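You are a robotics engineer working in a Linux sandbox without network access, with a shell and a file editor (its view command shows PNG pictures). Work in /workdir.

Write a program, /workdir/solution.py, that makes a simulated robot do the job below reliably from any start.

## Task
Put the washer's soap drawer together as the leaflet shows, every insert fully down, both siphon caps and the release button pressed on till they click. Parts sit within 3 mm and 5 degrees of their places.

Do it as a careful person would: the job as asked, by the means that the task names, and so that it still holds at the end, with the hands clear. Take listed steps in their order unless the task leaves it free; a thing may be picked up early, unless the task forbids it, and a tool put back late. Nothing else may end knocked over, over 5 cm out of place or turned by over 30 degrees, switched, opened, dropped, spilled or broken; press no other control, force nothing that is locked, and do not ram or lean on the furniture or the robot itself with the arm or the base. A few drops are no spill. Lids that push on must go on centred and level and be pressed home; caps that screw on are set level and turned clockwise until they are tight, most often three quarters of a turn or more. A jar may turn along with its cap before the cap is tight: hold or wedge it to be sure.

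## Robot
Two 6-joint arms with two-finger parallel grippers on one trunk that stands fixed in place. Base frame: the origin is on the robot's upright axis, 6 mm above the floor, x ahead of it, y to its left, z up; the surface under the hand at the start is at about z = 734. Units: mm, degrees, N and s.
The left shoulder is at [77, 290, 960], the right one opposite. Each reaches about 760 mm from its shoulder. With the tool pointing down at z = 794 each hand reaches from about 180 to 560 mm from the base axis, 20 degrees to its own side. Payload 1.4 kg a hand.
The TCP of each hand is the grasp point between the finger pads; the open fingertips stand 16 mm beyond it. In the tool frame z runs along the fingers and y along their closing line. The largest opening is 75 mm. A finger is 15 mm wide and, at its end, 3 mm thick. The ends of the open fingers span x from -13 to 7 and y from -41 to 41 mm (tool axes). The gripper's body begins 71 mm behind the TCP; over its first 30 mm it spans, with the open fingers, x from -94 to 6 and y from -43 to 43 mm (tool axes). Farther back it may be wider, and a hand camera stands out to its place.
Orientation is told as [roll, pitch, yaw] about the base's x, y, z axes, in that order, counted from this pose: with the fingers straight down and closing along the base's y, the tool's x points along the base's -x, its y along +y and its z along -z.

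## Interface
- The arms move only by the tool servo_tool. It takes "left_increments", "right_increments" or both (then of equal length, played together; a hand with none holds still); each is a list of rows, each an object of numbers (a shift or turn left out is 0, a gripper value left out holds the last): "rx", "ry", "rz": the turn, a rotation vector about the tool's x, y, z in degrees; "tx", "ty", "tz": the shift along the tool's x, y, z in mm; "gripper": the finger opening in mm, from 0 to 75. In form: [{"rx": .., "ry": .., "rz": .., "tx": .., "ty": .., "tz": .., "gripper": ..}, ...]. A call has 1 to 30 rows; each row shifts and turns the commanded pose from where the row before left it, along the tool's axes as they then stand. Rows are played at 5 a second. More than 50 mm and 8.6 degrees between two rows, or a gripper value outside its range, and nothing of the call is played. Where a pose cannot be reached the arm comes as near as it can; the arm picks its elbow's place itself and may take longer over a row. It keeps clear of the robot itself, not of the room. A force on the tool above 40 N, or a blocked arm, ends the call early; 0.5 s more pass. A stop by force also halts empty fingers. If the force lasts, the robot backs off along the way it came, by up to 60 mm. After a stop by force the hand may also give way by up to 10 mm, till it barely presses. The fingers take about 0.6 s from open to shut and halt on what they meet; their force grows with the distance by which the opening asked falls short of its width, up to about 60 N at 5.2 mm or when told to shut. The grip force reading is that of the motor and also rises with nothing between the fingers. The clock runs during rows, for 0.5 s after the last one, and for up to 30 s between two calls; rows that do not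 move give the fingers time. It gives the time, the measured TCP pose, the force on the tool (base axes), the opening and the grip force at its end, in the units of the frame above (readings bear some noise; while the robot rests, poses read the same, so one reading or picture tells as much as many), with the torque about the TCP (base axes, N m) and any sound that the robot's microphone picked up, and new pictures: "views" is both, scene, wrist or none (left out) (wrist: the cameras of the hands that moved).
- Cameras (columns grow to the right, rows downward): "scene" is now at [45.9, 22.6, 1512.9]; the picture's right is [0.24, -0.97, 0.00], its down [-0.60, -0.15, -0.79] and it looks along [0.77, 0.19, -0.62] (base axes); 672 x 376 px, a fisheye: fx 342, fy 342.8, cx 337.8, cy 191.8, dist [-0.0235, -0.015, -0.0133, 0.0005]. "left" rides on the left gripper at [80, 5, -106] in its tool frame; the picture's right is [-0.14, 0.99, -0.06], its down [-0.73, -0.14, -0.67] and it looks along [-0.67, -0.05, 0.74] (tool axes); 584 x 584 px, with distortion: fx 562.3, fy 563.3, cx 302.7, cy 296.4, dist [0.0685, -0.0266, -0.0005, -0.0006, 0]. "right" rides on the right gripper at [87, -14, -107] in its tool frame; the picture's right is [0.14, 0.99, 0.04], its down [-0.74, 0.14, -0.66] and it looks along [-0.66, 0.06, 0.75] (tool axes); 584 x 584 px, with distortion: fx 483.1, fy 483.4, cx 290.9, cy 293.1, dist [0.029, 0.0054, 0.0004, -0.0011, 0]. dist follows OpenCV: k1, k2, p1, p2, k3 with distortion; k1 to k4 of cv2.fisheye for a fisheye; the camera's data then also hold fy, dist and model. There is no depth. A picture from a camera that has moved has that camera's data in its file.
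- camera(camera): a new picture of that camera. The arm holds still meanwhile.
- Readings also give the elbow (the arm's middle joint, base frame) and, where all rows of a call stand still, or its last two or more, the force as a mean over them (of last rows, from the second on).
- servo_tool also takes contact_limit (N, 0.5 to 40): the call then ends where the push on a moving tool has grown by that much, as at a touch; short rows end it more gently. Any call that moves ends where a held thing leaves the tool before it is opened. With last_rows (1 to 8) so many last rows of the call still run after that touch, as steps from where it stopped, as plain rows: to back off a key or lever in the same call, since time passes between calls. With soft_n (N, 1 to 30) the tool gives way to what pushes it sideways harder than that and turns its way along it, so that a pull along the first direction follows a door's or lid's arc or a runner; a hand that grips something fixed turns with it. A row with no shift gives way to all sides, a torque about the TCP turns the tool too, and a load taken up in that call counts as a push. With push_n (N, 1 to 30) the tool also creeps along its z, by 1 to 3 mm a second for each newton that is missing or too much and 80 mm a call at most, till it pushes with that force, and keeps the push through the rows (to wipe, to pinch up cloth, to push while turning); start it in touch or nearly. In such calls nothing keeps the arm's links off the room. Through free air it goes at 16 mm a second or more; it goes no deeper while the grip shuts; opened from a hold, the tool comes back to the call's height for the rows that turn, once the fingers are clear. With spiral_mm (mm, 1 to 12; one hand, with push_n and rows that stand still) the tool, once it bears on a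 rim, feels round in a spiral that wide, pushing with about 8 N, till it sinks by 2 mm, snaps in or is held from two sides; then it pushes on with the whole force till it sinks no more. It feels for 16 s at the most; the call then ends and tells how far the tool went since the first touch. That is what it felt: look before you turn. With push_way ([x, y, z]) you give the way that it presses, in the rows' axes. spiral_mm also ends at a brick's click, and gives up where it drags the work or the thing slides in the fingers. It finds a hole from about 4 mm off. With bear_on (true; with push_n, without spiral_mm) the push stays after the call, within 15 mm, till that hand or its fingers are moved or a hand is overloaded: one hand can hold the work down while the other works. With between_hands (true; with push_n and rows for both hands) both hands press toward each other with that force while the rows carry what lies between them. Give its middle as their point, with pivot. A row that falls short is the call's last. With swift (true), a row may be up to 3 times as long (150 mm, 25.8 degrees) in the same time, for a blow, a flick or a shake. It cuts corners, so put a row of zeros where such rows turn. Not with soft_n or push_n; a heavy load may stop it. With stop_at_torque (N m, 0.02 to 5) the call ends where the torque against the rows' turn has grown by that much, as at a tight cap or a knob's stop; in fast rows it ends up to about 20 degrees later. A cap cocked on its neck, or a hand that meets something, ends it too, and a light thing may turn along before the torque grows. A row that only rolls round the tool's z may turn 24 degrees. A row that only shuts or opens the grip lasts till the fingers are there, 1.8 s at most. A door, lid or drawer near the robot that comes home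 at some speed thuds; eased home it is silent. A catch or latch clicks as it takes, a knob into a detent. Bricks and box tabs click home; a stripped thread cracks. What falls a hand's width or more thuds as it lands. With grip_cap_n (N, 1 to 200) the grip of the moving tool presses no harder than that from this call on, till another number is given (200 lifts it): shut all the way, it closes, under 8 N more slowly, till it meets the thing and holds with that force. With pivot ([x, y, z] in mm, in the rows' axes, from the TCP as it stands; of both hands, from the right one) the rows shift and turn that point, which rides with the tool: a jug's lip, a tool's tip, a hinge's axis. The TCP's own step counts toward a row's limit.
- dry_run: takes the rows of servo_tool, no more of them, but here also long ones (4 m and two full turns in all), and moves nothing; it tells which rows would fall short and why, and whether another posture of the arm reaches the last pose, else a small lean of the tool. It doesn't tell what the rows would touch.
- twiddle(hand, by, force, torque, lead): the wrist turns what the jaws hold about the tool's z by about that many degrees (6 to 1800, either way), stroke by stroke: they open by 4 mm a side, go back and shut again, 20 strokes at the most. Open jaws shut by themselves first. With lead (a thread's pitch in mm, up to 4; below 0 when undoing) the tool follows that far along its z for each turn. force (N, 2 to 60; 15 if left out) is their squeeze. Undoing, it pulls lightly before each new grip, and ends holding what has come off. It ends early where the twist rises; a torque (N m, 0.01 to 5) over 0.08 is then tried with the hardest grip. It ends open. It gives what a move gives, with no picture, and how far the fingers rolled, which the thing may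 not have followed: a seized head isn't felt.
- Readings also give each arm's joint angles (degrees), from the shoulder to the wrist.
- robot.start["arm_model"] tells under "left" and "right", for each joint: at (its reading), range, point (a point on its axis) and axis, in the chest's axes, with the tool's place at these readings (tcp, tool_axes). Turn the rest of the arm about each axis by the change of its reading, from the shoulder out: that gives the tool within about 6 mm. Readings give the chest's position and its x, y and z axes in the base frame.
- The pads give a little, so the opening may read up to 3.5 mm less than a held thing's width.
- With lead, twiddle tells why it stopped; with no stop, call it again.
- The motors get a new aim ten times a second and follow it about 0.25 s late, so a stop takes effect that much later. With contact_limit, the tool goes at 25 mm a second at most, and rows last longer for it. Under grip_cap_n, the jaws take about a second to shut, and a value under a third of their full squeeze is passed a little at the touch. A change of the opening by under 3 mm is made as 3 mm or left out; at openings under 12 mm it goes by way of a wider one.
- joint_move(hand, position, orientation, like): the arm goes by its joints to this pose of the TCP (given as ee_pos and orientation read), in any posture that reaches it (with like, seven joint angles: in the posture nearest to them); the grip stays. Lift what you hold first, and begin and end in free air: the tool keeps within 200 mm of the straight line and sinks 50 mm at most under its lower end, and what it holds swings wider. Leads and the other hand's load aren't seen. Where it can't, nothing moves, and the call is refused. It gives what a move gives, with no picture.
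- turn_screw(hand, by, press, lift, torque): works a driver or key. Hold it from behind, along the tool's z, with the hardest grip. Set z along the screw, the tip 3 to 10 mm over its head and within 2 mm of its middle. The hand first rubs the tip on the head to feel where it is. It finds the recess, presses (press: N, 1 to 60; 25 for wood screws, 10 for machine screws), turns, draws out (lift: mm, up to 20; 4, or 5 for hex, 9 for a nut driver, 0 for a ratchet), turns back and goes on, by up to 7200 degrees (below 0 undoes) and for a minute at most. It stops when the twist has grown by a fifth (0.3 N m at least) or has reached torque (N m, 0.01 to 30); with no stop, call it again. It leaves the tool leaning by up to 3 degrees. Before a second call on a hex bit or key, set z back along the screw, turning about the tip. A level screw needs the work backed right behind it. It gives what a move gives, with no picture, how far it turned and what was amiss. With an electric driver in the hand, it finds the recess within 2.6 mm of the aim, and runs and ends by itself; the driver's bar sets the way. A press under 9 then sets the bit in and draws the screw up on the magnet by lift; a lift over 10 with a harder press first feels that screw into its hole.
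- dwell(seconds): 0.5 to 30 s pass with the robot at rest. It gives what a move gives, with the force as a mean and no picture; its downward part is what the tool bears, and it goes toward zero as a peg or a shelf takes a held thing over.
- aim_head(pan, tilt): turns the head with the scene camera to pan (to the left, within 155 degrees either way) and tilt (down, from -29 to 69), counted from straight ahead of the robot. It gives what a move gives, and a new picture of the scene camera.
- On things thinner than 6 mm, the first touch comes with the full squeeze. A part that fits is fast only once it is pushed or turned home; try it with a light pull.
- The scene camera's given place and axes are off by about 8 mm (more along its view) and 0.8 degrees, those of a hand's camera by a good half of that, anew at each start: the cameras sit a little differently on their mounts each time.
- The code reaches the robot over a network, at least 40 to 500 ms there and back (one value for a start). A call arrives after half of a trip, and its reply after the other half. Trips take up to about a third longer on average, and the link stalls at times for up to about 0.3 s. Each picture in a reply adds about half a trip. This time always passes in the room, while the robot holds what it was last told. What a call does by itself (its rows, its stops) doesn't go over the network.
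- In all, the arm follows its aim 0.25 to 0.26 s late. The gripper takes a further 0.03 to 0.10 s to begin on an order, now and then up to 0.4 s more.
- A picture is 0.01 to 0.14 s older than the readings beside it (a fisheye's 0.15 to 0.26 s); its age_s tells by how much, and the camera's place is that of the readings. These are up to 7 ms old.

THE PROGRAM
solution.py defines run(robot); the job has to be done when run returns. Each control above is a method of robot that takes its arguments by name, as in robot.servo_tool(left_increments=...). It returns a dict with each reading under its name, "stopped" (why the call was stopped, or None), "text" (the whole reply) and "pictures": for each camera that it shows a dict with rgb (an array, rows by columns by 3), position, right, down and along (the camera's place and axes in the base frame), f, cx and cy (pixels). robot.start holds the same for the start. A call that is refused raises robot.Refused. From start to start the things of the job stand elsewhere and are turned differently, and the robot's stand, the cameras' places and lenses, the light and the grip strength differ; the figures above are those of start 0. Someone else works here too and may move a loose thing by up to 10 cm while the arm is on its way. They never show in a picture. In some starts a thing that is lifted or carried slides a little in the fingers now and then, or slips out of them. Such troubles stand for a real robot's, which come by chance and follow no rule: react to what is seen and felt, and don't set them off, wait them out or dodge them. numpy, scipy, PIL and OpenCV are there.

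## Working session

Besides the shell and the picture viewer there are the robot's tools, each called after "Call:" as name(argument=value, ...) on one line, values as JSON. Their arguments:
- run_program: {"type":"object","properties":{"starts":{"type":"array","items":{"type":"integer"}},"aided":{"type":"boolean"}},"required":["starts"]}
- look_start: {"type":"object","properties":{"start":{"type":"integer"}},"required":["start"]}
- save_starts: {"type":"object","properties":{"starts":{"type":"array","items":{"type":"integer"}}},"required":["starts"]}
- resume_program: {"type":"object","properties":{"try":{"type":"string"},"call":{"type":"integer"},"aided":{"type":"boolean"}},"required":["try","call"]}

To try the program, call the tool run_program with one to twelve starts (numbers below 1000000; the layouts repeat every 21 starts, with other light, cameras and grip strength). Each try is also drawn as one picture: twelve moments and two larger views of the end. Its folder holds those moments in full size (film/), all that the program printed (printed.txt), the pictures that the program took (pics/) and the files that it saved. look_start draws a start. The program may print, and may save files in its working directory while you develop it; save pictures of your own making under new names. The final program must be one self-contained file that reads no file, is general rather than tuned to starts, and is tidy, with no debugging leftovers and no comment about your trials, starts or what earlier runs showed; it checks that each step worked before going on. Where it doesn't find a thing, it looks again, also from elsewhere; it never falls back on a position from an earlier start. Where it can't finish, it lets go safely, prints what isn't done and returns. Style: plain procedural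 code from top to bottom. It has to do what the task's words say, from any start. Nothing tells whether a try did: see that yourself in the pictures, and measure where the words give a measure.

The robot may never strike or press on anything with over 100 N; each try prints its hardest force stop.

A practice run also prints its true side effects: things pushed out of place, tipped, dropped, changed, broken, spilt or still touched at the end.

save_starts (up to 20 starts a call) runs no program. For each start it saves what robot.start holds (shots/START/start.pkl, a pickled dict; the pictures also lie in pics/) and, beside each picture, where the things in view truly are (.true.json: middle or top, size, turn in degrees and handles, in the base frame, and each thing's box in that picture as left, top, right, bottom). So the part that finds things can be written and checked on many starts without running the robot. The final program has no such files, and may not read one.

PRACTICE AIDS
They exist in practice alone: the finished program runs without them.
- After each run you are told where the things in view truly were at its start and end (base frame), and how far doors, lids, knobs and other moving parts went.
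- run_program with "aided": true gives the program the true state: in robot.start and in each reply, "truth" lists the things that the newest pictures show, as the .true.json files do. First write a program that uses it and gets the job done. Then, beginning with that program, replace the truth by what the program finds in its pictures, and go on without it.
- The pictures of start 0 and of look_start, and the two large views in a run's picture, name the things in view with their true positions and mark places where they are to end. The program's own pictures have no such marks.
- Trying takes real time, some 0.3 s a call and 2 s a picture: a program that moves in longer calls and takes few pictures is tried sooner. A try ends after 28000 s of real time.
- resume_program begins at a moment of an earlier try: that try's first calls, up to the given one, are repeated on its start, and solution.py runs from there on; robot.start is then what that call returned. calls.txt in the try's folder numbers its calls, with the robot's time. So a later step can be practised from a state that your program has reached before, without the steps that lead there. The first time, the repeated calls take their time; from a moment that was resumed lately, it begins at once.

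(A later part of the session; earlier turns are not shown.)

```bash
cd /workdir && cat src/g_find.py
```

```text
# ---------------------------------------------------------------------------
# Finding the parts: roughly by their colours, exactly by their edges
# ---------------------------------------------------------------------------
# Middle and spread of log(red / green) and log(blue / green), with the drawer counted as grey.
COLOURS = [("blue", -0.6, 0.43, 0.28, 0.14), ("warm", 0.68, -0.95, 0.13, 0.3), ("warm", 0.22, -1.3, 0.13, 0.3),
           ("green", -0.48, -0.68, 0.2, 0.15), ("grey", 0.03, -0.04, 0.07, 0.08),
           ("ground", -0.22, -0.14, 0.07, 0.09), ("ground", 0.28, -0.39, 0.1, 0.12)]


def tints(rgb):
    levels = np.log(rgb + np.float32(3))
    return levels[..., ::2] - levels[..., 1:2]


def learn_casts(views):
    """Each camera's colour cast, from the white drawer."""
    points = apply(WORLD["drawer"], shift_grid(45, 8) * (2, 1, 0) + 40 * Z)
    for camera in {view["camera"] for view in views}:
        pixels = [pick_pixels(view["rgb"], project(view, points[in_sight(view, points)]))
                  for view in views if view["camera"] == camera]
        WORLD["casts"][camera] = np.median(tints(np.vstack(pixels)), 0)


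def has_colour(view, colour):
    if "colours" not in view:
        a, b = np.moveaxis(tints(view["rgb"]) - WORLD["casts"][view["camera"]], -1, 0)
        view["colours"] = np.argmin([((a - a0) / sa) ** 2 + ((b - b0) / sb) ** 2 + 2 * float(np.log(sa * sb))
                                     for _, a0, b0, sa, sb in COLOURS], 0).astype(np.uint8)
    return np.array([entry[0] == colour for entry in COLOURS])[view["colours"]]


def covered(view, shape, place):
    """The pixels that a shape covers, with a margin."""
    mask, points = np.zeros(view["range"].shape, np.uint8), apply(place, shape["points"])
    points = points[apply(inv(view["pose"]), points)[:, 2] > 20]
    if len(points):
        cv2.fillConvexPoly(mask, cv2.convexHull(project(view, points).astype(np.int32)), 1)
    return cv2.dilate(mask, np.ones((3, 3), np.uint8), iterations=1 if view["fisheye"] else 4) > 0


def beyond_table(view):
    """The pixels that show the room round the table."""
    top = cv2.erode(has_colour(view, "ground").astype(np.uint8), np.ones((5, 5), np.uint8))
    patches = [patch for patch in cv2.findContours(top, cv2.RETR_EXTERNAL, cv2.CHAIN_APPROX_SIMPLE)[0]
               if cv2.contourArea(patch) > 0.01 * top.size]
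    return cv2.fillConvexPoly(top * 0, cv2.convexHull(np.vstack(patches)), 1) == 0 if patches else top < 0


def votes(view, part, place=None):
    """For each pixel 1 if it may show the part, -1 if it does not, and 0 if something known is in the way.
    With the part's rough pose, only what stands before it is in the way."""
    kind = KINDS[part["kind"]]
    matching, unknown = has_colour(view, kind["colour"]), view["range"] < FAR
    if place is None:
        unknown |= covered(view, LEAFLET, WORLD["leaflet"]) | beyond_table(view)
    known = [(DRAWER, WORLD["drawer"], "grey")] + [(KINDS[other["kind"]]["shape"], other["pose"], KINDS[other["kind"]]["colour"])
                                                   for other in others_than(part)]
    for shape, where, colour in known:
        before = place is None or blocked(shape, apply(inv(where), view["pose"][:3, 3]),
                                          apply(inv(where) @ place, kind["shape"]["filling"])).any()
        unknown |= covered(view, shape, where) & np.where(matching, colour == kind["colour"], before)
    return cv2.GaussianBlur(np.where(unknown, 0, np.where(matching, 1, -1)).astype(np.float32), (0, 0), 1)


def singled_out(view, part, ballot):
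    """A view with the votes for a part, and with only the edges next to that part's colour."""
    near = cv2.dilate(has_colour(view, KINDS[part["kind"]]["colour"]).astype(np.uint8), np.ones((9, 9), np.uint8))
    weight = (0.05 + 0.95 * cv2.GaussianBlur(near.astype(np.float32), (0, 0), 1))[..., None]
    return dict(view, gx=view["gx"] * weight, gy=view["gy"] * weight, ballot=ballot, blur=None)


def likely_spots(part, views, ballots, count=3):
    """Points above the ground that have the part's colour in all views, the best first."""
    shape = KINDS[part["kind"]]["shape"]
    grid = np.stack(np.meshgrid(np.arange(170, 800, 5.0), np.arange(-600, 600, 5.0), [0.0], indexing="ij"), -1)[:, :, 0]
    grid[..., 2] = ground_height(grid)
    layers = [sum(pick_pixels(ballot, project(view, grid + height * Z)) for view, ballot in zip(views, ballots))
              for height in np.arange(5, shape["size"][2], 15)]
    merit, spots = ndimage.gaussian_filter(np.square(np.maximum(layers, 0)).sum(0), norm(shape["size"]) / 25), []
    for _ in range(count):
        if merit.max() > 0.01:
            spots.append(grid.reshape(-1, 3)[merit.argmax()])
            merit[norm(grid - spots[-1], axis=-1) < 0.4 * norm(shape["size"]) + 10] = 0
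    return spots


def magnification(view, point):
    return view["focal"][0] / norm(view["pose"][:3, 3] - point)


def best_shift(shape, place, shifts, views, reluctance=0.0):
    """The best agreement of edges and colour over these shifts of a pose, and the pose that has it."""
    filling, scores = apply(place, shape["filling"][:30]) + shifts[:, None], -reluctance * norm(shifts, axis=1)
    for view in views:
        blur = 2.5 * max(magnification(view, place[:3, 3]), 1.3)
        blur = view["blur"] if abs((view["blur"] or 0) - blur) < 1.5 else int(blur + 0.5)
        scores += (score_shifts(view, shape, place, shifts, blur, 70)
                   + 0.4 * pick_pixels(view["ballot"], project(view, filling)).mean(1))
    return scores.max(), shifted(place, shifts[scores.argmax()])


def colour_share(part, place, views, screens):
    """How much of a part at this pose has the part's colour, where it is in sight."""
    kind, hits = KINDS[part["kind"]], []
    points = apply(place, kind["shape"]["filling"])
    for view in views:
        hits += list(pick_pixels(has_colour(view, kind["colour"]), project(view, points[in_sight(view, points, screens)])))
    return np.sum(hits) / (len(hits) + 1)


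def fit_part(part, views, place, belief, reaches=(7, 5, 3, 2, 1.5), expected=None, pivot=None):
    """An edge fit of a part, with a merit that also counts its colour."""
    screens = screens_for(part)
    fit = fit_edges(views, KINDS[part["kind"]]["shape"], place, belief, reaches, screens, expected, pivot)
    fit["merit"] = fit["score"] * min(colour_share(part, fit["pose"], views, screens) / 0.85, 1)
    return fit


def leaning_guess(shape, place, views):
    """Tip a pose about, step by step, while that improves it."""
    shifts = np.vstack([shift_grid(5, 2.5) + height * Z for height in (-5, -2.5, 0, 2.5, 5)])
    score = -np.inf
    for angle in (10, 10, 10, 5, 5, 2.5):
        for axis in (X, -X, Y, -Y, Z, -Z):
            guess = best_shift(shape, nudged(place, np.r_[0, 0, 0, angle * axis], apply(place, shape["middle"])), shifts, views)
            score, place = max((score, place), guess, key=lambda choice: choice[0])
    return place


def pose_near(part, spot, views):
    """The best fit of a part that lies about this spot in any way."""
    kind = KINDS[part["kind"]]
    shape, size = kind["shape"], norm(kind["shape"]["size"])
    shifts, guesses = shift_grid(8 + size / 6, 1.5 + size / 60), []
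    for rest in kind["rests"]:
        span = 360 // len(kind["alike"]) if abs(rest[2, 2]) > 0.9 else 360
        for yaw in np.arange(0, span, 15 if size < 50 else 7.5 if rest is UPRIGHT else 12):
            guesses.append(best_shift(shape, resting(shape, spot, turn(Z * yaw) @ rest), shifts, views))
    guesses.sort(key=lambda guess: -guess[0])
    distinct = []
    for _, guess in guesses:
        if all(norm(turn_vector(guess @ inv(other))) > 25 for other in distinct):
            distinct.append(guess)
    fits = [fit_part(part, views, guess, trust([5, 5, 2, 0.3, 0.3, 8])) for guess in distinct[:3]]
    best = max(fits, key=lambda fit: fit["merit"])
    if best["merit"] < 0.55:
        for guess in distinct[:2]:
            fit = fit_part(part, views, leaning_guess(shape, guess, views), trust([4] * 6))
            best = fit if fit["merit"] > best["merit"] + 0.06 else best
    return best


def right_way_round(part, place, views, evidence=0.0):
    """A round part's pose with its underside at the end that shows a dark bore."""
    if KINDS[part["kind"]]["alike"] is not ALL_TURNS:
        return place, np.inf
    flipped = place @ pose(2 * KINDS[part["kind"]]["shape"]["middle"], UPSIDE_DOWN)
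    ring = np.array([way[:3, 0] for way in ALL_TURNS])
    for sign, end in ((1, place), (-1, flipped)):
        bore, rim = apply(end, shift_grid(3, 1)), apply(end, ring * 6.5)
        for view in views:
            sight = end[:3, 3] - view["pose"][:3, 3]
            facing = unit(sight) @ end[:3, 2]
            if facing * 9 * view["focal"][0] / norm(sight) > 5 and in_sight(view, bore, screens_for(part)).all():
                nudge = fit_part(part, [view], end, trust([2, 2, 2, 0.1, 0.1, 0.1]), (3, 2))["pose"] @ inv(end)
                dark, light = (np.median(pick_pixels(view["rgb"], project(view, apply(nudge, points))).mean(-1))
                               for points in (bore, rim))
                log("   end", sign, facing, dark / (light + 1))
                evidence += sign * facing * np.clip((0.75 - dark / (light + 1)) / 0.15, -1.2, 2)
    return place if evidence >= 0 else flipped, abs(evidence)


def locate(part, views):
    """Search these views for a part. Gives the best fit, or None."""
    ballots, best = [votes(view, part) for view in views], None
    for spot in likely_spots(part, views, ballots):
        near = spot + shift_grid(20, 10) + 15 * Z
        sharpness = [in_sight(view, near, screens_for(part)).mean() ** 2 * magnification(view, spot) for view in views]
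        some = [index for index in np.argsort(sharpness)[::-1][:3] if sharpness[index] > 0.05]
        if some:
            fit = pose_near(part, spot, [singled_out(views[index], part, ballots[index]) for index in some])
            log("   spot", part["kind"], spot, np.array(some), fit["merit"], fit["score"])
            best = fit if best is None or fit["merit"] > best["merit"] else best
            if best["merit"] > 0.4:
                break
    if best is None or best["merit"] < 0.2:
        return None
    best["pose"], best["sureness"] = right_way_round(part, best["pose"], views)
    return best


def track(part, views, place, belief, shifts, turns=((0, 0, 0),), pivot=None):
    """Fit a part that is near this pose, by about one of the shifts and turns."""
    shape, views = KINDS[part["kind"]]["shape"], [singled_out(view, part, votes(view, part, place)) for view in views]
    pivot = apply(place, shape["middle"]) if pivot is None else pivot
    guesses = [best_shift(shape, nudged(place, np.r_[0, 0, 0, angles], pivot), shifts, views, 0.005) for angles in turns]
    guesses.sort(key=lambda guess: -guess[0])
    fits = [fit_part(part, views, guess, belief, expected=place, pivot=pivot) for _, guess in guesses[:2] + [(0, place)]]
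    fit = max(fits, key=lambda choice: choice["merit"] - 0.005 * norm(difference(choice["pose"], place, pivot)[:3]))
    keep("track", part["kind"], views, fit, place, belief, shifts, turns, pivot, WORLD["parts"], WORLD["drawer"])
    return fit


def track_lying(part, views):
    tilted = np.abs(part["pose"][2, :3]).max() < 0.995 and abs(part["pose"][2, 2]) > 0.1
    belief = trust([4, 4, 1.0] + [3 if tilted else 0.3] * 2 + [5])
    return track(part, views, part["pose"], belief, shift_grid(12, 1.2), np.outer((-6, 0, 6), Z))


def mend(view, place, found):
    """Mend the poses of a hand's view and of its arm, knowing the true place of a thing that the view has at found."""
    arm, tool = ARMS[view["camera"]], model_tool(view["camera"], view["q"])
    view["pose"] = place @ inv(found) @ view["pose"]
    arm["mend"] = tool[:3, 3], difference(view["pose"] @ inv(arm["mount"]), tool, tool[:3, 3])


def shapes_in_hands():
    return [(KINDS[arm["held"]["kind"]]["shape"], tool_now(hand) @ arm["held"]["in_hand"])
            for hand, arm in ARMS.items() if arm["held"]]


def registered(view):
    """A hand's view, its pose mended by what it shows of the drawer and the board."""
    pivot = at_height(view, view["centre"] * (1, 0.6), WORLD["board"][2, 3])[0]
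    fit = fit_edges([view], STATION, WORLD["board"], trust([2] * 3 + [0.3] * 3), (7, 5, 3, 2, 1.5),
                    shapes_besides() + shapes_in_hands(), pivot=pivot)
    log("  registered", fit["score"], fit["count"], difference(fit["pose"], WORLD["board"], pivot))
    if fit["score"] > 0.5 and fit["count"] > 100:
        mend(view, WORLD["board"], fit["pose"])
    return view


def best_look(robot, target, azimuths, distance, elevation=58):
    """Look at a point with the hand that can do it best."""
    choices = {hand: view_joints(hand, target, azimuths, distance, elevation, 80) for hand in HANDS}
    hand = min(HANDS, key=lambda hand: choices[hand][1] + norm(tool_now(hand)[:3, 3] - target) / 600)
    travel(robot, hand, choices[hand][0], WIDE_OPEN)
    return registered(hand_view(robot, hand))


def inspect(robot, part):
    """Look closely at a part whose pose is known roughly. Tells whether it is there."""
    shape, views = KINDS[part["kind"]]["shape"], []
    azimuths, elevation = range(0, 360, 15), 58
    if part["pose"][2, 2] > 0.9 and shape["size"][0] < 0.2 * shape["size"][1]:
        azimuths, elevation = azimuth_of(part["pose"][:3, 0]) + np.array([-30, 0, 30, 150, 180, 210]), 50
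    for _ in range(3):
        if part["sureness"] < 1 and abs(part["pose"][2, 2]) < 0.5:
            azimuths, elevation = azimuth_of(part["pose"][:3, 2]) + np.array([0, 180]) + (0, 25, -25)[len(views)], 45
        views.append(best_look(robot, apply(part["pose"], shape["middle"]), azimuths, 170 + norm(shape["size"]) / 2, elevation))
        fit = track_lying(part, views)
        if fit["merit"] < 0.5:
            fit = max([fit, locate(part, views) or fit], key=lambda choice: choice["merit"])
        log("inspect", part["kind"], fit["merit"], difference(fit["pose"], part["pose"], fit["pivot"]))
        if fit["merit"] > 0.33:
            part["pose"], part["sureness"] = right_way_round(part, fit["pose"], views, part["sureness"] * ("sureness" not in fit))
            if part["sureness"] > 0.5 and (fit["merit"] > 0.5 or len(views) > 1):
                return True
        azimuths = azimuth_of(views[-1]["pose"][:3, 2]) + np.array([-70, 70])
    return fit["merit"] > 0.33


def search_for(robot, part):
    """Look for a part where the head sees its colour and where it was last, then all over the board."""
    head, views = overview(robot), []
    spots = likely_spots(part, [head], [votes(head, part)]) + [part[key] for key in ("last",) if key in part]
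    stops = [(spot, azimuth, 300, 65) for spot in spots for azimuth in (-40, 40)]
    stops += [(apply(WORLD["board"], (*target, 25)), azimuth + 15, distance + 40, elevation + 10)
              for _, target, azimuth, distance, elevation in TOUR]
    for target, azimuth, distance, elevation in stops:
        views = views[-3:] + [best_look(robot, target, [azimuth], distance, elevation)]
        fit = locate(part, [head] + views)
        if fit and fit["merit"] > 0.33:
            part.update(pose=fit["pose"], sureness=fit["sureness"])
            if inspect(robot, part):
                return
            part["pose"] = None
    raise Trouble(f"the {part['kind']} is not to be found")


def find_parts(robot):
    """Find all parts in the views of the survey, the larger of each colour first."""
    views = WORLD.pop("views")
    learn_casts(views)
    views = [registered(view) if view["camera"] in HANDS else view for view in views]
    for kind in ("grille", "strainer", "gate", "panel", "divider", "cap", "cap", "button"):
        part = {"kind": kind, "pose": None}
        WORLD["parts"].append(part)
        fit = locate(part, views)
        if fit and fit["merit"] > 0.33:
            part.update(pose=fit["pose"], sureness=fit["sureness"])
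        else:
            search_for(robot, part)
```

Call:
run_program(starts=[0,1,2,3], aided=true)

```text
start 0: the program ran to its end; ended at 1371 s after 884 calls; force stops 0; side effects: none; picture: runs/017_start0/film.png
truly, at the start (base frame, mm): grey divider middle [515.0, 223.0, 776.0], turned -86.0 degrees; green liquid gate middle [420.0, 195.0, 776.0], turned -105.0 degrees; yellow strainer middle [394.0, -291.0, 776.0], turned 13.0 degrees; blue grille middle [547.0, -324.0, 757.0], turned 18.0 degrees; front panel middle [520.0, 337.0, 778.0], turned 139.0 degrees; blue siphon cap middle [489.0, 191.0, 753.0], turned 123.0 degrees; blue siphon cap middle [555.0, -238.0, 753.0], turned -161.0 degrees; orange release button middle [466.0, -212.0, 752.0], turned -131.0 degrees; soap drawer middle [450.0, -14.0, 769.0], turned -86.0 degrees; drawer work board middle [489.0, 0.0, 746.0], turned -86.0 degrees
truly, at the end (base frame, mm): grey divider middle [298.0, -122.0, 735.0], turned 33.0 degrees; green liquid gate middle [279.0, 149.0, 735.0], turned 106.0 degrees; yellow strainer middle [394.0, -291.0, 776.0], turned 13.0 degrees; blue grille middle [547.0, -324.0, 757.0], turned 18.0 degrees; front panel middle [467.0, 198.0, 771.0], turned -129.0 degrees; orange release button middle [465.0, -212.0, 752.0], turned -131.0 degrees
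Stopped because the gate is not where it should be. Not done: front panel, divider, grille, liquid gate, strainer.
calls 884 pics 198 sim 1371 real 1707 wait 1518

start 1: the program ran to its end; ended at 1132 s after 599 calls; force stops 0; side effects: none; picture: runs/017_start1/film.png
truly, at the start (base frame, mm): grey divider middle [454.0, 224.0, 775.0], turned 97.0 degrees; green liquid gate middle [558.0, 236.0, 775.0], turned 97.0 degrees; yellow strainer middle [426.0, -277.0, 769.0], turned 109.0 degrees; blue grille middle [627.0, -194.0, 755.0], turned 32.0 degrees; front panel middle [444.0, 279.0, 777.0], turned -46.0 degrees; blue siphon cap middle [658.0, 280.0, 740.0], turned -6.0 degrees; blue siphon cap middle [558.0, -153.0, 752.0], turned 157.0 degrees
truly, at the end (base frame, mm): grey divider middle [310.0, -160.0, 733.0], turned 34.0 degrees; green liquid gate middle [558.0, 236.0, 775.0], turned 97.0 degrees; yellow strainer middle [329.0, 138.0, 763.0], turned 179.0 degrees; blue grille middle [627.0, -194.0, 755.0], turned 32.0 degrees; front panel middle [490.0, 129.0, 778.0], turned -83.0 degrees; blue siphon cap middle [658.0, 280.0, 740.0], turned -6.0 degrees; orange release button middle [369.0, -62.0, 739.0], turned -142.0 degrees
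Stopped because the divider could not be brought to its place. Not done: divider, grille, liquid gate, strainer.
calls 599 pics 104 sim 1132 real 1186 wait 971

start 2: the program ran to its end; ended at 500 s after 298 calls; force stops 0; side effects: none; picture: runs/017_start2/film.png
truly, at the start (base frame, mm): grey divider middle [557.0, 159.0, 791.0], turned 80.0 degrees; green liquid gate middle [447.0, 152.0, 791.0], turned 93.0 degrees; yellow strainer middle [429.0, -378.0, 791.0], turned 100.0 degrees; blue grille middle [633.0, -352.0, 771.0], turned 12.0 degrees; front panel middle [507.0, 271.0, 793.0], turned -65.0 degrees; blue siphon cap middle [514.0, 105.0, 768.0], turned -147.0 degrees; orange release button middle [400.0, -313.0, 755.0], turned -117.0 degrees; soap drawer middle [485.0, -56.0, 784.0], turned -86.0 degrees; drawer work board middle [525.0, -43.0, 761.0], turned -86.0 degrees
truly, at the end (base frame, mm): grey divider middle [514.0, -43.0, 795.0], turned 94.0 degrees; green liquid gate middle [455.0, -22.0, 795.0], turned 94.0 degrees; yellow strainer middle [461.0, -131.0, 795.0], turned 93.0 degrees; blue grille middle [518.0, -99.0, 811.0], turned 93.0 degrees; front panel middle [477.0, 76.0, 794.0], turned -86.0 degrees; blue siphon cap middle [563.0, 234.0, 768.0], turned -140.0 degrees; blue siphon cap middle [512.0, 107.0, 768.0], turned 122.0 degrees; orange release button middle [400.0, -313.0, 755.0], turned -117.0 degrees
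The soap drawer is put together.
calls 298 pics 68 sim 500 real 679 wait 580

start 3: the program ran to its end; ended at 544 s after 326 calls; force stops 0; side effects: none; picture: runs/017_start3/film.png
truly, at the start (base frame, mm): grey divider middle [416.0, 261.0, 779.0], turned 77.0 degrees; green liquid gate middle [516.0, 222.0, 779.0], turned 92.0 degrees; yellow strainer middle [468.0, -283.0, 779.0], turned -69.0 degrees; blue grille middle [554.0, -236.0, 759.0], turned -178.0 degrees; front panel middle [540.0, 337.0, 781.0], turned 43.0 degrees; blue siphon cap middle [554.0, -9.0, 756.0], turned 21.0 degrees; blue siphon cap middle [620.0, -171.0, 756.0], turned -135.0 degrees; orange release button middle [398.0, -234.0, 755.0], turned 169.0 degrees; soap drawer middle [454.0, 10.0, 772.0], turned -87.0 degrees; drawer work board middle [493.0, 24.0, 749.0], turned -87.0 degrees
truly, at the end (base frame, mm): grey divider middle [482.0, 23.0, 783.0], turned 94.0 degrees; green liquid gate middle [422.0, 44.0, 783.0], turned 94.0 degrees; yellow strainer middle [429.0, -66.0, 783.0], turned -87.0 degrees; blue grille middle [486.0, -34.0, 799.0], turned -87.0 degrees; front panel middle [445.0, 142.0, 782.0], turned -86.0 degrees; blue siphon cap middle [553.0, -7.0, 756.0], turned 112.0 degrees; blue siphon cap middle [618.0, -169.0, 756.0], turned 142.0 degrees; orange release button middle [398.0, -234.0, 755.0], turned 169.0 degrees
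The soap drawer is put together.
calls 326 pics 72 sim 544 real 738 wait 638
```

```bash
cd /workdir && cat dev/sum.sh; grep -E "PLAN|TROUBLE|RESULT|!!|down|gripped|lift" runs/017_start0/log.txt | cut -c1-220
```

```text
#!/bin/bash
# sum.sh [runprefix] : brief summary of a batch
p=${1:-$(ls -d /workdir/runs/* | tail -1 | xargs basename | cut -d_ -f1)}
for d in /workdir/runs/${p}_*; do echo "== $(basename $d) plans $(grep -c PLAN $d/log.txt) lineups $(( $(grep -c 'lined up' $d/log.txt)/2 )) rims $(grep -c "on rim" $d/log.txt) results $(grep -c RESULT $d/log.txt)"; grep -E "${2:-TROUBLE|!! }" $d/log.txt | grep -v "None \['heard: snap'\]" | cut -c1-170; done
31/14 PLAN front panel panel left 8.42 False 23.0 [-5, -5] [518.6 334.  749.7] [284.9 -44.9 735.5]
38/15 gripped 13.5 [ 0.5 -0.9  0.2  0.5  0.  -0.1]
40/15 lift [-0.2 -0.7 -4.1]
54/16 down [-4.2  0.6  5.2  2.3  0.3 -0.1] [-2.2  4.4  5.4]
60/17 PLAN front panel panel left 2.39 True 23.0 [0, 0] [281.3 -46.1 734.5] [441.  110.2 747.5]
67/18 gripped 13.5 [-1.2 -0.4 -1.5  0.9 -0.4 -0. ]
69/18 lift [-0.6  0.  -4.3]
107/30 lift [-1.9  0.7 -3.4]
143/40 lift [-0.4  0.4 -2.6]
187/52 lift [ 7.1 -2.5 -1.1]
212/58 lift [ 1.3 -1.4 -1.7]
213/58 TROUBLE the front panel does not go in
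220/59 down [ 2.   2.4  2.1  0.6 -0.2  0.2] [-1.3  2.4  4.7]
226/60 PLAN front panel panel left 2.39 True 23.0 [0, 0] [277.4 -30.3 736.6] [441.  110.2 747.5]
235/61 gripped 13.3 [ 0.4  0.4  0.5 -0.1  0.8  0.3]
237/61 lift [ 0.2  0.2 -3. ]
263/69 lift [ 7.4 -2.4 -0.9]
316/81 lift [ 7.5 -2.1 -0.4]
366/93 lift [ 7.  -2.  -0.6]
366/93 TROUBLE the left hand cannot reach its goal
373/94 down [-3.  -1.7  8.7  0.2 -0.2 -0.6] [-1.   0.9  2.3]
379/95 PLAN front panel panel left 2.39 True 23.0 [0, 0] [274.  -36.5 736.7] [441.  110.2 747.5]
387/96 gripped 13.3 [ 0.9 -0.2  0.7 -0.3 -0.1  0.1]
389/96 lift [-0.2  0.  -3.2]
429/108 lift [-1.6  0.6 -3.2]
474/120 lift [-4.5  2.7 -2.4]
475/120 !! stopped in row 8 (left hand): the held thing left the tool; the commanded pose is now the measured one []
475/120 TROUBLE the left arm was stopped: stopped in row 8 (left hand): the held thing left the tool; the commanded pose is now the measured one
475/120 TROUBLE the panel is not where it should be
488/125 PLAN front panel divider left 10.05 False 29.0 [-5, -5] [519.1 219.4 748.5] [300.  140.  735.5]
497/126 gripped 2.1 [-0.  -1.1  3.9 -1.   0.4  0. ]
499/126 lift [-0.4  0.2 -1.5]
509/127 down [1.5 1.7 0.9 0.4 0.5 0.6] [-2.3  1.8  6.4]
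523/132 PLAN front panel gate left 25.14 False 42.0 [-5, -5] [419.6 186.  749.4] [299.5 -33.  737. ]
536/133 gripped 22.6 [-0.2  0.5  6.4 -1.2  0.8 -0.1]
538/133 !! stopped in row 7 (left hand): the held thing left the tool; the commanded pose is now the measured one []
538/133 TROUBLE the left arm was stopped: stopped in row 7 (left hand): the held thing left the tool; the commanded pose is now the measured one
538/133 TROUBLE the gate is not where it should be
557/141 PLAN front panel gate left 25.73 False 42.0 [-5, -5] [419.2 182.6 748.9] [299.5 -33.  737. ]
571/142 gripped 22.6 [ 0.8 -0.9  6.6 -0.2  0.4 -0.1]
573/142 lift [ 0.7 -0.9 -2.5]
582/143 down [ 2.5  1.8 -0.9  0.3  0.3  0.6] [-1.9  1.6  7.1]
596/148 PLAN front panel divider left 10.0 False 29.0 [0, 0] [303.2 142.7 735.1] [380.  380.  735.5]
601/149 gripped 2.1 [-0.4 -0.5 -2.   0.5  0.3 -0. ]
603/149 lift [-0.2 -0.1 -2.5]
610/150 down [ 0.4  3.2  3.5  0.4 -0.   0.6] [-2.8 -0.7  6.8]
624/155 PLAN front panel divider left 10.0 False 29.0 [0, 0] [379.8 385.1 736.1] [320.  140.  735.5]
631/156 gripped 2.1 [-0.5  1.  -1.6 -0.7 -0.1  0.3]
633/156 lift [ 0.8  0.4 -2.6]
648/157 down [1.5 3.2 1.5 0.7 1.2 0.7] [-2.9  1.3  7.4]
662/162 PLAN front panel divider right 25.23 False 75.0 [-5, -5] [321.  144.5 736.7] [ 267. -141.  737.]
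675/163 gripped 53.2 [ 0.5  3.4  6.6  0.3 -1.1  0.6]
677/163 lift [ 1.5  3.4 -0.7]
692/164 down [ 0.6  0.2  0.4 -1.7  2.5  2. ] [-4.  -1.3  8. ]
706/169 PLAN front panel gate right 20.6 False 75.0 [0, 0] [301.7 -31.6 739. ] [273.5 156.5 737. ]
722/170 gripped 53.2 [ 3.6 -0.5  5.9  0.1 -0.  -0. ]
724/170 lift [ 0.   0.8 -2.8]
733/171 down [-1.2  1.6  0.5  0.4  0.   1.5] [-0.2 -0.7  3.7]
748/176 PLAN front panel gate right 22.23 False 75.0 [0, 0] [274.  158.  737.2] [270.5 -13.  737. ]
759/177 gripped 53.2 [ 0.2 -0.4  6.2 -0.1 -0.   0.9]
761/177 lift [-0.9 -1.5 -2.2]
768/178 down [-0.1 -1.1  0.6 -0.5  0.3  0.7] [-1.9 -0.6  6.1]
782/183 PLAN front panel gate left 21.14 False 75.0 [0, 0] [270.4 -14.6 738.3] [294.9 112.  737. ]
800/184 gripped 53.2 [ 0.3 -0.2  6.2  1.3 -0.1 -0.1]
802/184 lift [ 0.8  0.6 -2.2]
811/185 down [-4.1  2.8  0.1  1.1  1.2 -0.1] [-1.7  1.6  8.4]
825/190 PLAN front panel gate left 21.86 False 75.0 [0, 0] [289.5 115.2 737.5] [263.5  -6.5 737. ]
838/191 gripped 53.2 [-1.   3.4  5.   0.9  0.5  0. ]
840/191 lift [ 0.4  1.1 -2.2]
850/192 down [0.1 1.2 1.7 1.  0.3 0.1] [-2.5  3.2  7. ]
864/197 PLAN front panel gate left 22.33 False 75.0 [0, 0] [266.3  -4.  737.2] [294.9 112.  737. ]
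876/198 gripped 53.2 [ 1.   0.4  5.7 -0.1 -0.1  0.2]
878/198 lift [ 0.2 -2.2 -1.3]
880/198 !! stopped in row 17 (left hand): the held thing left the tool; the commanded pose is now the measured one []
880/198 TROUBLE the left arm was stopped: stopped in row 17 (left hand): the held thing left the tool; the commanded pose is now the measured one
880/198 TROUBLE the gate is not where it should be
```

```bash
cd /workdir && cat src/d_plan.py
```

```text
# ---------------------------------------------------------------------------
# Planning: the room that an arm needs, and which grips lead to a part's place
# ---------------------------------------------------------------------------
PINCH = np.array([0.5, 0.0, 9.5])
WIDE_OPEN = 75.0
FINGER_BALLS = np.array([(x, r, z, r) for z, r, row in (
    (14, 2, (4.5, -0.5, -5.5)), (8, 2.7, (4, -3.5, -11)), (1, 3.3, (3, -4, -11, -18)), (-7, 4.2, (2, -7, -15, -23)),
    (-17, 6, (0, -10, -20, -30)), (-29, 8.5, (-2, -14, -26, -38)), (-45, 12, (-6, -26, -48)),
    (-58, 13, (-7, -32, -60, -82))) for x in row])
HAND_BALLS = np.array([(x, y, -82, 17) for x in (-10, -44, -78) for y in (-31, 0, 31)]
                      + [(-44, 0, -118, 33), (-44, 0, -166, 48), (20, 0, -115, 12), (50, 0, -115, 12)])
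TRUNK = make_shape([(-150, 160, -520, 520, 0, 860), (-150, 110, -380, 380, 0, 1010)], spacing=300)
HANDY_SPOTS = ((330, 0), (340, -140), (340, 140), (380, -300), (380, 300))
GRIP_ANGLES = np.arange(0, 360, 5)
REGRIP_COST = {"cap": 3, "button": 3, "grille": 3, "strainer": 3, "panel": 6, "divider": 10, "gate": 10}

ARMS = {hand: {} for hand in HANDS}
WORLD = {"parts": [], "views": [], "sightings": [], "casts": {}, "sounds": []}


def hand_balls(hand, gap):
    """Balls (x, y, z, radius) that fill a hand, in its tool frame, the fingertips first."""
    fingers = FINGER_BALLS + (0, gap / 2, 0, 0)
    both = np.stack([fingers, fingers * (1, -1, 1, 1)], 1).reshape(-1, 4)
    return np.vstack([both, HAND_BALLS, np.r_[apply(ARMS[hand]["mount"], (0, 0, -8)), 21]])


def placed_balls(tools, balls):
    centres = balls[..., :3] @ np.swapaxes(tools[..., :3, :3], -1, -2) + tools[..., None, :3, 3]
    return np.concatenate([centres, np.broadcast_to(balls[..., 3:], centres.shape[:-1] + (1,))], -1)


def arm_balls(hand, q, gap=WIDE_OPEN):
    """Balls that fill a whole arm with what it holds, in the base frame."""
    heading = turn(Z * q[0])
    shoulder = np.array([60, 300 * SIDE[hand], 960]) + heading @ (20, 0, 0)
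    elbow = shoulder + heading @ turn(Y * q[1]) @ (0, 0, 264)
    wrist = elbow + heading @ turn(Y * (q[1] + q[2] - 90)) @ (245, 0, 60)
    balls = hand_balls(hand, gap)
    held = ARMS[hand].get("held")
    if held:
        points = KINDS[held["kind"]]["shape"]["points"]
        points = apply(held["in_hand"], points[::len(points) // 40 + 1])
        balls = np.vstack([balls, np.c_[points, np.ones(len(points))]])
    return np.vstack([placed_balls(forward(hand, q), balls), np.c_[np.linspace(wrist, elbow, 6), np.full(6, 48)]])


def box_distance(boxes, points):
    beyond = np.maximum(boxes[:, ::2] - points[..., None, :], points[..., None, :] - boxes[:, 1::2])
    return (norm(np.maximum(beyond, 0), axis=-1) + np.minimum(beyond.max(-1), 0)).min(-1)


def clearances(balls, obstacles):
    """The free space round each ball, counted up to 40 mm. Obstacles are pairs of shape and pose."""
    free = np.full(balls.shape[:-1], 40.0)
    for shape, place in obstacles:
        boxes = np.vstack([shape["boxes"]] + [(x - r, x + r, y - r, y + r, a, b) for x, y, r, a, b in shape["rounds"]])
        corners = apply(place, shape["points"])
        reach = balls[..., 3:] + 40
        near = ((balls[..., :3] + reach > corners.min(0)) & (balls[..., :3] - reach < corners.max(0))).all(-1)
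        distance = box_distance(boxes, apply(inv(place), balls[near][:, :3])) - balls[near][:, 3]
        free[near] = np.minimum(free[near], distance)
    return free


def ball_gap(some, others):
    return (norm(some[:, None, :3] - others[:, :3], axis=-1) - some[:, None, 3] - others[:, 3]).min()


def others_than(part):
    return [other for other in WORLD["parts"] if other is not part and other["pose"] is not None]


def shapes_besides(part=None):
    return [(KINDS[other["kind"]]["shape"], other["pose"]) for other in others_than(part)]


def screens_for(part):
    """What may hide a part."""
    return [(DRAWER, WORLD["drawer"]), (FIXTURES, WORLD["board"])] + shapes_besides(part)


def obstacles_besides(part=None):
    """All that stands about, except the given part and what the hands hold."""
    return screens_for(part) + [(LEAFLET, WORLD["leaflet"]), (TRUNK, np.eye(4))]


def ground_height(points):
    local = apply(inv(WORLD["board"]), points)[..., :2]
    on_board = ((local > BOARD_BOX[0:4:2]) & (local < BOARD_BOX[1:4:2])).all(-1)
    in_drawer = (np.abs(apply(inv(WORLD["drawer"]), points)[..., :2]) < DRAWER_BOXES[0][1:4:2]).all(-1)
    return WORLD["board"][2, 3] - BOARD_THICKNESS * ~on_board + DRAWER_BOXES[0][5] * in_drawer


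def resting(shape, point, rotation):
    """The pose of a shape that rests on the ground with its middle over the point."""
    points = shape["points"] @ rotation.T
    position = point - (points.min(0) + points.max(0)) / 2
    position[2] = ground_height(point) - points[:, 2].min()
    return pose(position, rotation)


def posture_cost(hand, tools):
    """How awkward tool poses are for an arm; infinite where it cannot take them."""
    q = np.nan_to_num(inverse(hand, tools), nan=999.0)
    room = np.minimum(q - ARMS[hand]["offsets"] - JOINT_LOW, JOINT_HIGH - q + ARMS[hand]["offsets"]).min(-1)
    bend = np.minimum(q[..., 2], q[..., 2] - ARMS[hand]["offsets"][2])
    cost = ((np.maximum(12 - room, 0) / 6) ** 2 + (np.maximum(55 - bend, 0) / 15) ** 2
            + (q[..., 4] / 60) ** 2 + (np.maximum(q[..., 2] - 125, 0) / 15) ** 2)
    wary = placed_balls(tools, np.c_[[WRIST_IN_TOOL, (-44, 0, -82), PINCH, ARMS[hand]["mount"][:3, 3]], (85, 90, 70, 48)])
    off_trunk = (box_distance(TRUNK["boxes"], wary[..., :3]) > wary[..., 3]).all(-1) & (wary[..., 0, 0] > 240)
    return np.where((room > 3) & (bend > 28) & (q[..., 2] < 138) & off_trunk, cost, np.inf)


def grip_table(hand, kind):
    """All grips of a kind of part: tool poses in the part's frame, their widths and their costs."""
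    tables = KINDS[kind].setdefault("tables", {})
    if hand not in tables:
        tools, widths, costs = [], [], []
        for point, closing, width, reluctance in KINDS[kind]["grips"]:
            for y in (closing, -closing):
                for angle in GRIP_ANGLES:
                    z = turn(y * angle) @ (X if closing[2] else -Z)
                    tools.append(pose(point, np.array([np.cross(y, z), y, z]).T) @ pose(-PINCH))
                    widths.append(width)
                    costs.append(reluctance)
        balls = placed_balls(np.array(tools), np.array([hand_balls(hand, width + 3) for width in widths]))
        free = clearances(balls, [(KINDS[kind]["shape"], np.eye(4))]).min(-1)
        tables[hand] = np.array(tools), np.array(widths, float), np.where(free > 1, costs, np.inf)
    return tables[hand]


def room_cost(hand, tools, gaps, obstacles):
    """How cramped tool poses are; infinite where the hand would touch something. Fingertips may touch the ground."""
    shapes = {gap: hand_balls(hand, gap) for gap in set(gaps)}
    balls = placed_balls(tools, np.array([shapes[gap] for gap in gaps]))
    above = clearances(balls, [(GROUND, WORLD["board"])]) + 8 * (np.arange(balls.shape[1]) < 20)
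    free = np.minimum(clearances(balls, obstacles), above).min(-1)
    return np.where(free > 1.5, (np.maximum(8 - free, 0) / 3) ** 2 + np.maximum(25 - free, 0) / 50, np.inf)


def grip_costs(hand, kind, places, obstacles, rise, spare, tilt_weight):
    """Costs (places by grips) of holding a part at these places, coming from so high above
    with the fingers so much wider than the part."""
    grips, widths, own_costs = grip_table(hand, kind)
    tools = np.asarray(places)[:, None] @ grips
    tilt = np.degrees(np.arccos(np.clip(-tools[..., 2, 2], -1, 1)))
    cost = own_costs + tilt_weight * (tilt / 30) ** 2 + 8 * tools[..., 2, 1] ** 2
    cost[(tilt > 62) | (np.abs(tools[..., 2, 1]) > 0.6)] = np.inf
    for height in (0, rise):
        live = np.isfinite(cost)
        cost[live] += 0.5 * posture_cost(hand, pose(Z * height) @ tools[live])
    live = np.isfinite(cost)
    if live.any():
        gaps = np.minimum(np.broadcast_to(widths, cost.shape)[live] + spare, WIDE_OPEN)
        cost[live] += room_cost(hand, tools[live], gaps, obstacles)
    return cost


def stops_for(part, rests):
    """Level places with room round them for setting a part down: for each, all poses that look the same."""
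    kind = KINDS[part["kind"]]
    corner = np.array([180.0, -520.0, 0.0])
    grid = corner + 10 * np.moveaxis(np.indices((50, 105, 1)), 0, -1)[:, :, 0]
    grid[..., 2] = heights = ground_height(grid)
    balls = np.stack([np.concatenate([grid + height * Z, np.full((50, 105, 1), 20)], -1) for height in (8, 35, 60)])
    step = ndimage.maximum_filter(heights, 3) > ndimage.minimum_filter(heights, 3)
    room = np.minimum(clearances(balls, obstacles_besides(part)).min(0) + 20, 25 * ndimage.distance_transform_edt(~step))
    middles, stops = grid[10:40, 10:95].reshape(-1, 3), []
    for rest in rests:
        standing = abs(rest[2, 2]) > 0.9
        for yaw in ALL_TURNS[:24 // len(kind["alike"])] if standing else ALL_TURNS:
            rotation = yaw[:3, :3] @ rest
            footprint = np.unique(np.round((kind["shape"]["points"] - kind["shape"]["middle"]) @ rotation[:2].T / 10), axis=0)
            cells = np.round((middles - corner)[:, None, :2] / 10 + footprint).astype(int)
            free = room[cells[..., 0], cells[..., 1]].min(1)
            merit = 3 * free - 1000 * (free < 20)
            for index in {np.argmax(merit - norm(middles[:, :2] - spot, axis=1)) for spot in HANDY_SPOTS}:
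                stops.append(resting(kind["shape"], middles[index], rotation)
                             @ np.array(kind["alike"] if standing or len(kind["alike"]) < 3 else HALF_TURNS))
    return stops


def levelled(kind, place):
    """A round part's pose, spun about its axis till its y is level."""
    if KINDS[kind]["alike"] is not ALL_TURNS:
        return place
    return place @ pose(rotation=turn(Z * np.degrees(np.arctan2(place[2, 1], place[2, 0]))))


def plan_move(part, step):
    """The first move on the cheapest way of a part to its seat (without a step: out of the way): the hand, the grip,
    the fingers' opening, the part's pose for that grip and where it goes. None if there is no way."""
    kind, obstacles = part["kind"], obstacles_besides(part)
    alike, grips, widths = np.array(KINDS[kind]["alike"]), *grip_table("left", kind)[:2]
    starts, spares = levelled(kind, part["pose"]) @ alike, KINDS[kind].get("spares", [26, 18, 12, 8])
    taking = np.array([[grip_costs(hand, kind, starts, obstacles, 30, spare, 0.3) + (14 / spare) ** 2 - 0.29
                        for spare in spares] for hand in HANDS])
    for hand, grip in part.get("bad grips", ()):
        taking[HANDS.index(hand), :, :, widths == widths[grip]] += 0.7
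    onward, targets = np.full((2, len(grips)), np.inf), np.zeros((2, len(grips), 4, 4))
    if step:
        seats, rise = WORLD["drawer"] @ pose(step["seat"]) @ alike, step["mouth"] - step["seat"][2] + 8
        seating = np.array([grip_costs(hand, kind, pose(4 * Z) @ seats, obstacles, rise, 7, 1.5) for hand in HANDS])
        onward, targets = seating.min(1), seats[seating.argmin(1)]
    final = np.ones(onward.shape, bool)
    if (taking.min((1, 2)) + onward).min() > REGRIP_COST[kind] + 1 and np.isfinite(taking).any():
        stout = kind in ("cap", "button", "strainer")
        stops = stops_for(part, KINDS[kind]["rests"] if len(alike) > 2 or part["pose"][2, 2] < 0.7 else [UPRIGHT])
        places, stop_of = np.vstack(stops), np.repeat(np.arange(len(stops)), [len(stop) for stop in stops])
        picking = np.array([grip_costs(hand, kind, places, obstacles, 30, 20, 0.3) for hand in HANDS])
        # A stout part rights itself when it is let go leaning a little.
        leans = np.arange(-2, 3) if stout else np.zeros(1, int)
        neighbours = np.array([np.roll(np.arange(len(grips)).reshape(-1, len(GRIP_ANGLES)), -lean, -1).ravel() for lean in leans])
        putting = np.array([picking[..., some] + 0.25 * lean ** 2 for lean, some in zip(leans, neighbours)])
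        for _ in range(4):
            from_stop = np.array([np.inf if step or norm((stop[0] - part["pose"])[:2, 3]) < 60 else 0.0 for stop in stops])
            np.minimum.at(from_stop, stop_of, (picking + onward[:, None]).min((0, 2)))
            by_stop = putting.min(0) + from_stop[stop_of][:, None] + REGRIP_COST[kind]
            for h, g in np.argwhere(by_stop.min(1) < onward - 1e-6):
                best = by_stop[h, :, g].argmin()
                leaning = grips[neighbours[putting[:, h, best, g].argmin(), g]]
                onward[h, g], targets[h, g], final[h, g] = by_stop[h, best, g], places[best] @ leaning @ inv(grips[g]), False
    total = taking + onward[:, None, None]
    h, spare, start, g = np.unravel_index(total.argmin(), total.shape)
    if not np.isfinite(total.min()):
        return None
    return {"hand": HANDS[h], "grip": g, "opening": min(widths[g] + spares[spare], WIDE_OPEN),
            "start": starts[start], "target": targets[h, g], "final": final[h, g], "cost": total.min()}
```

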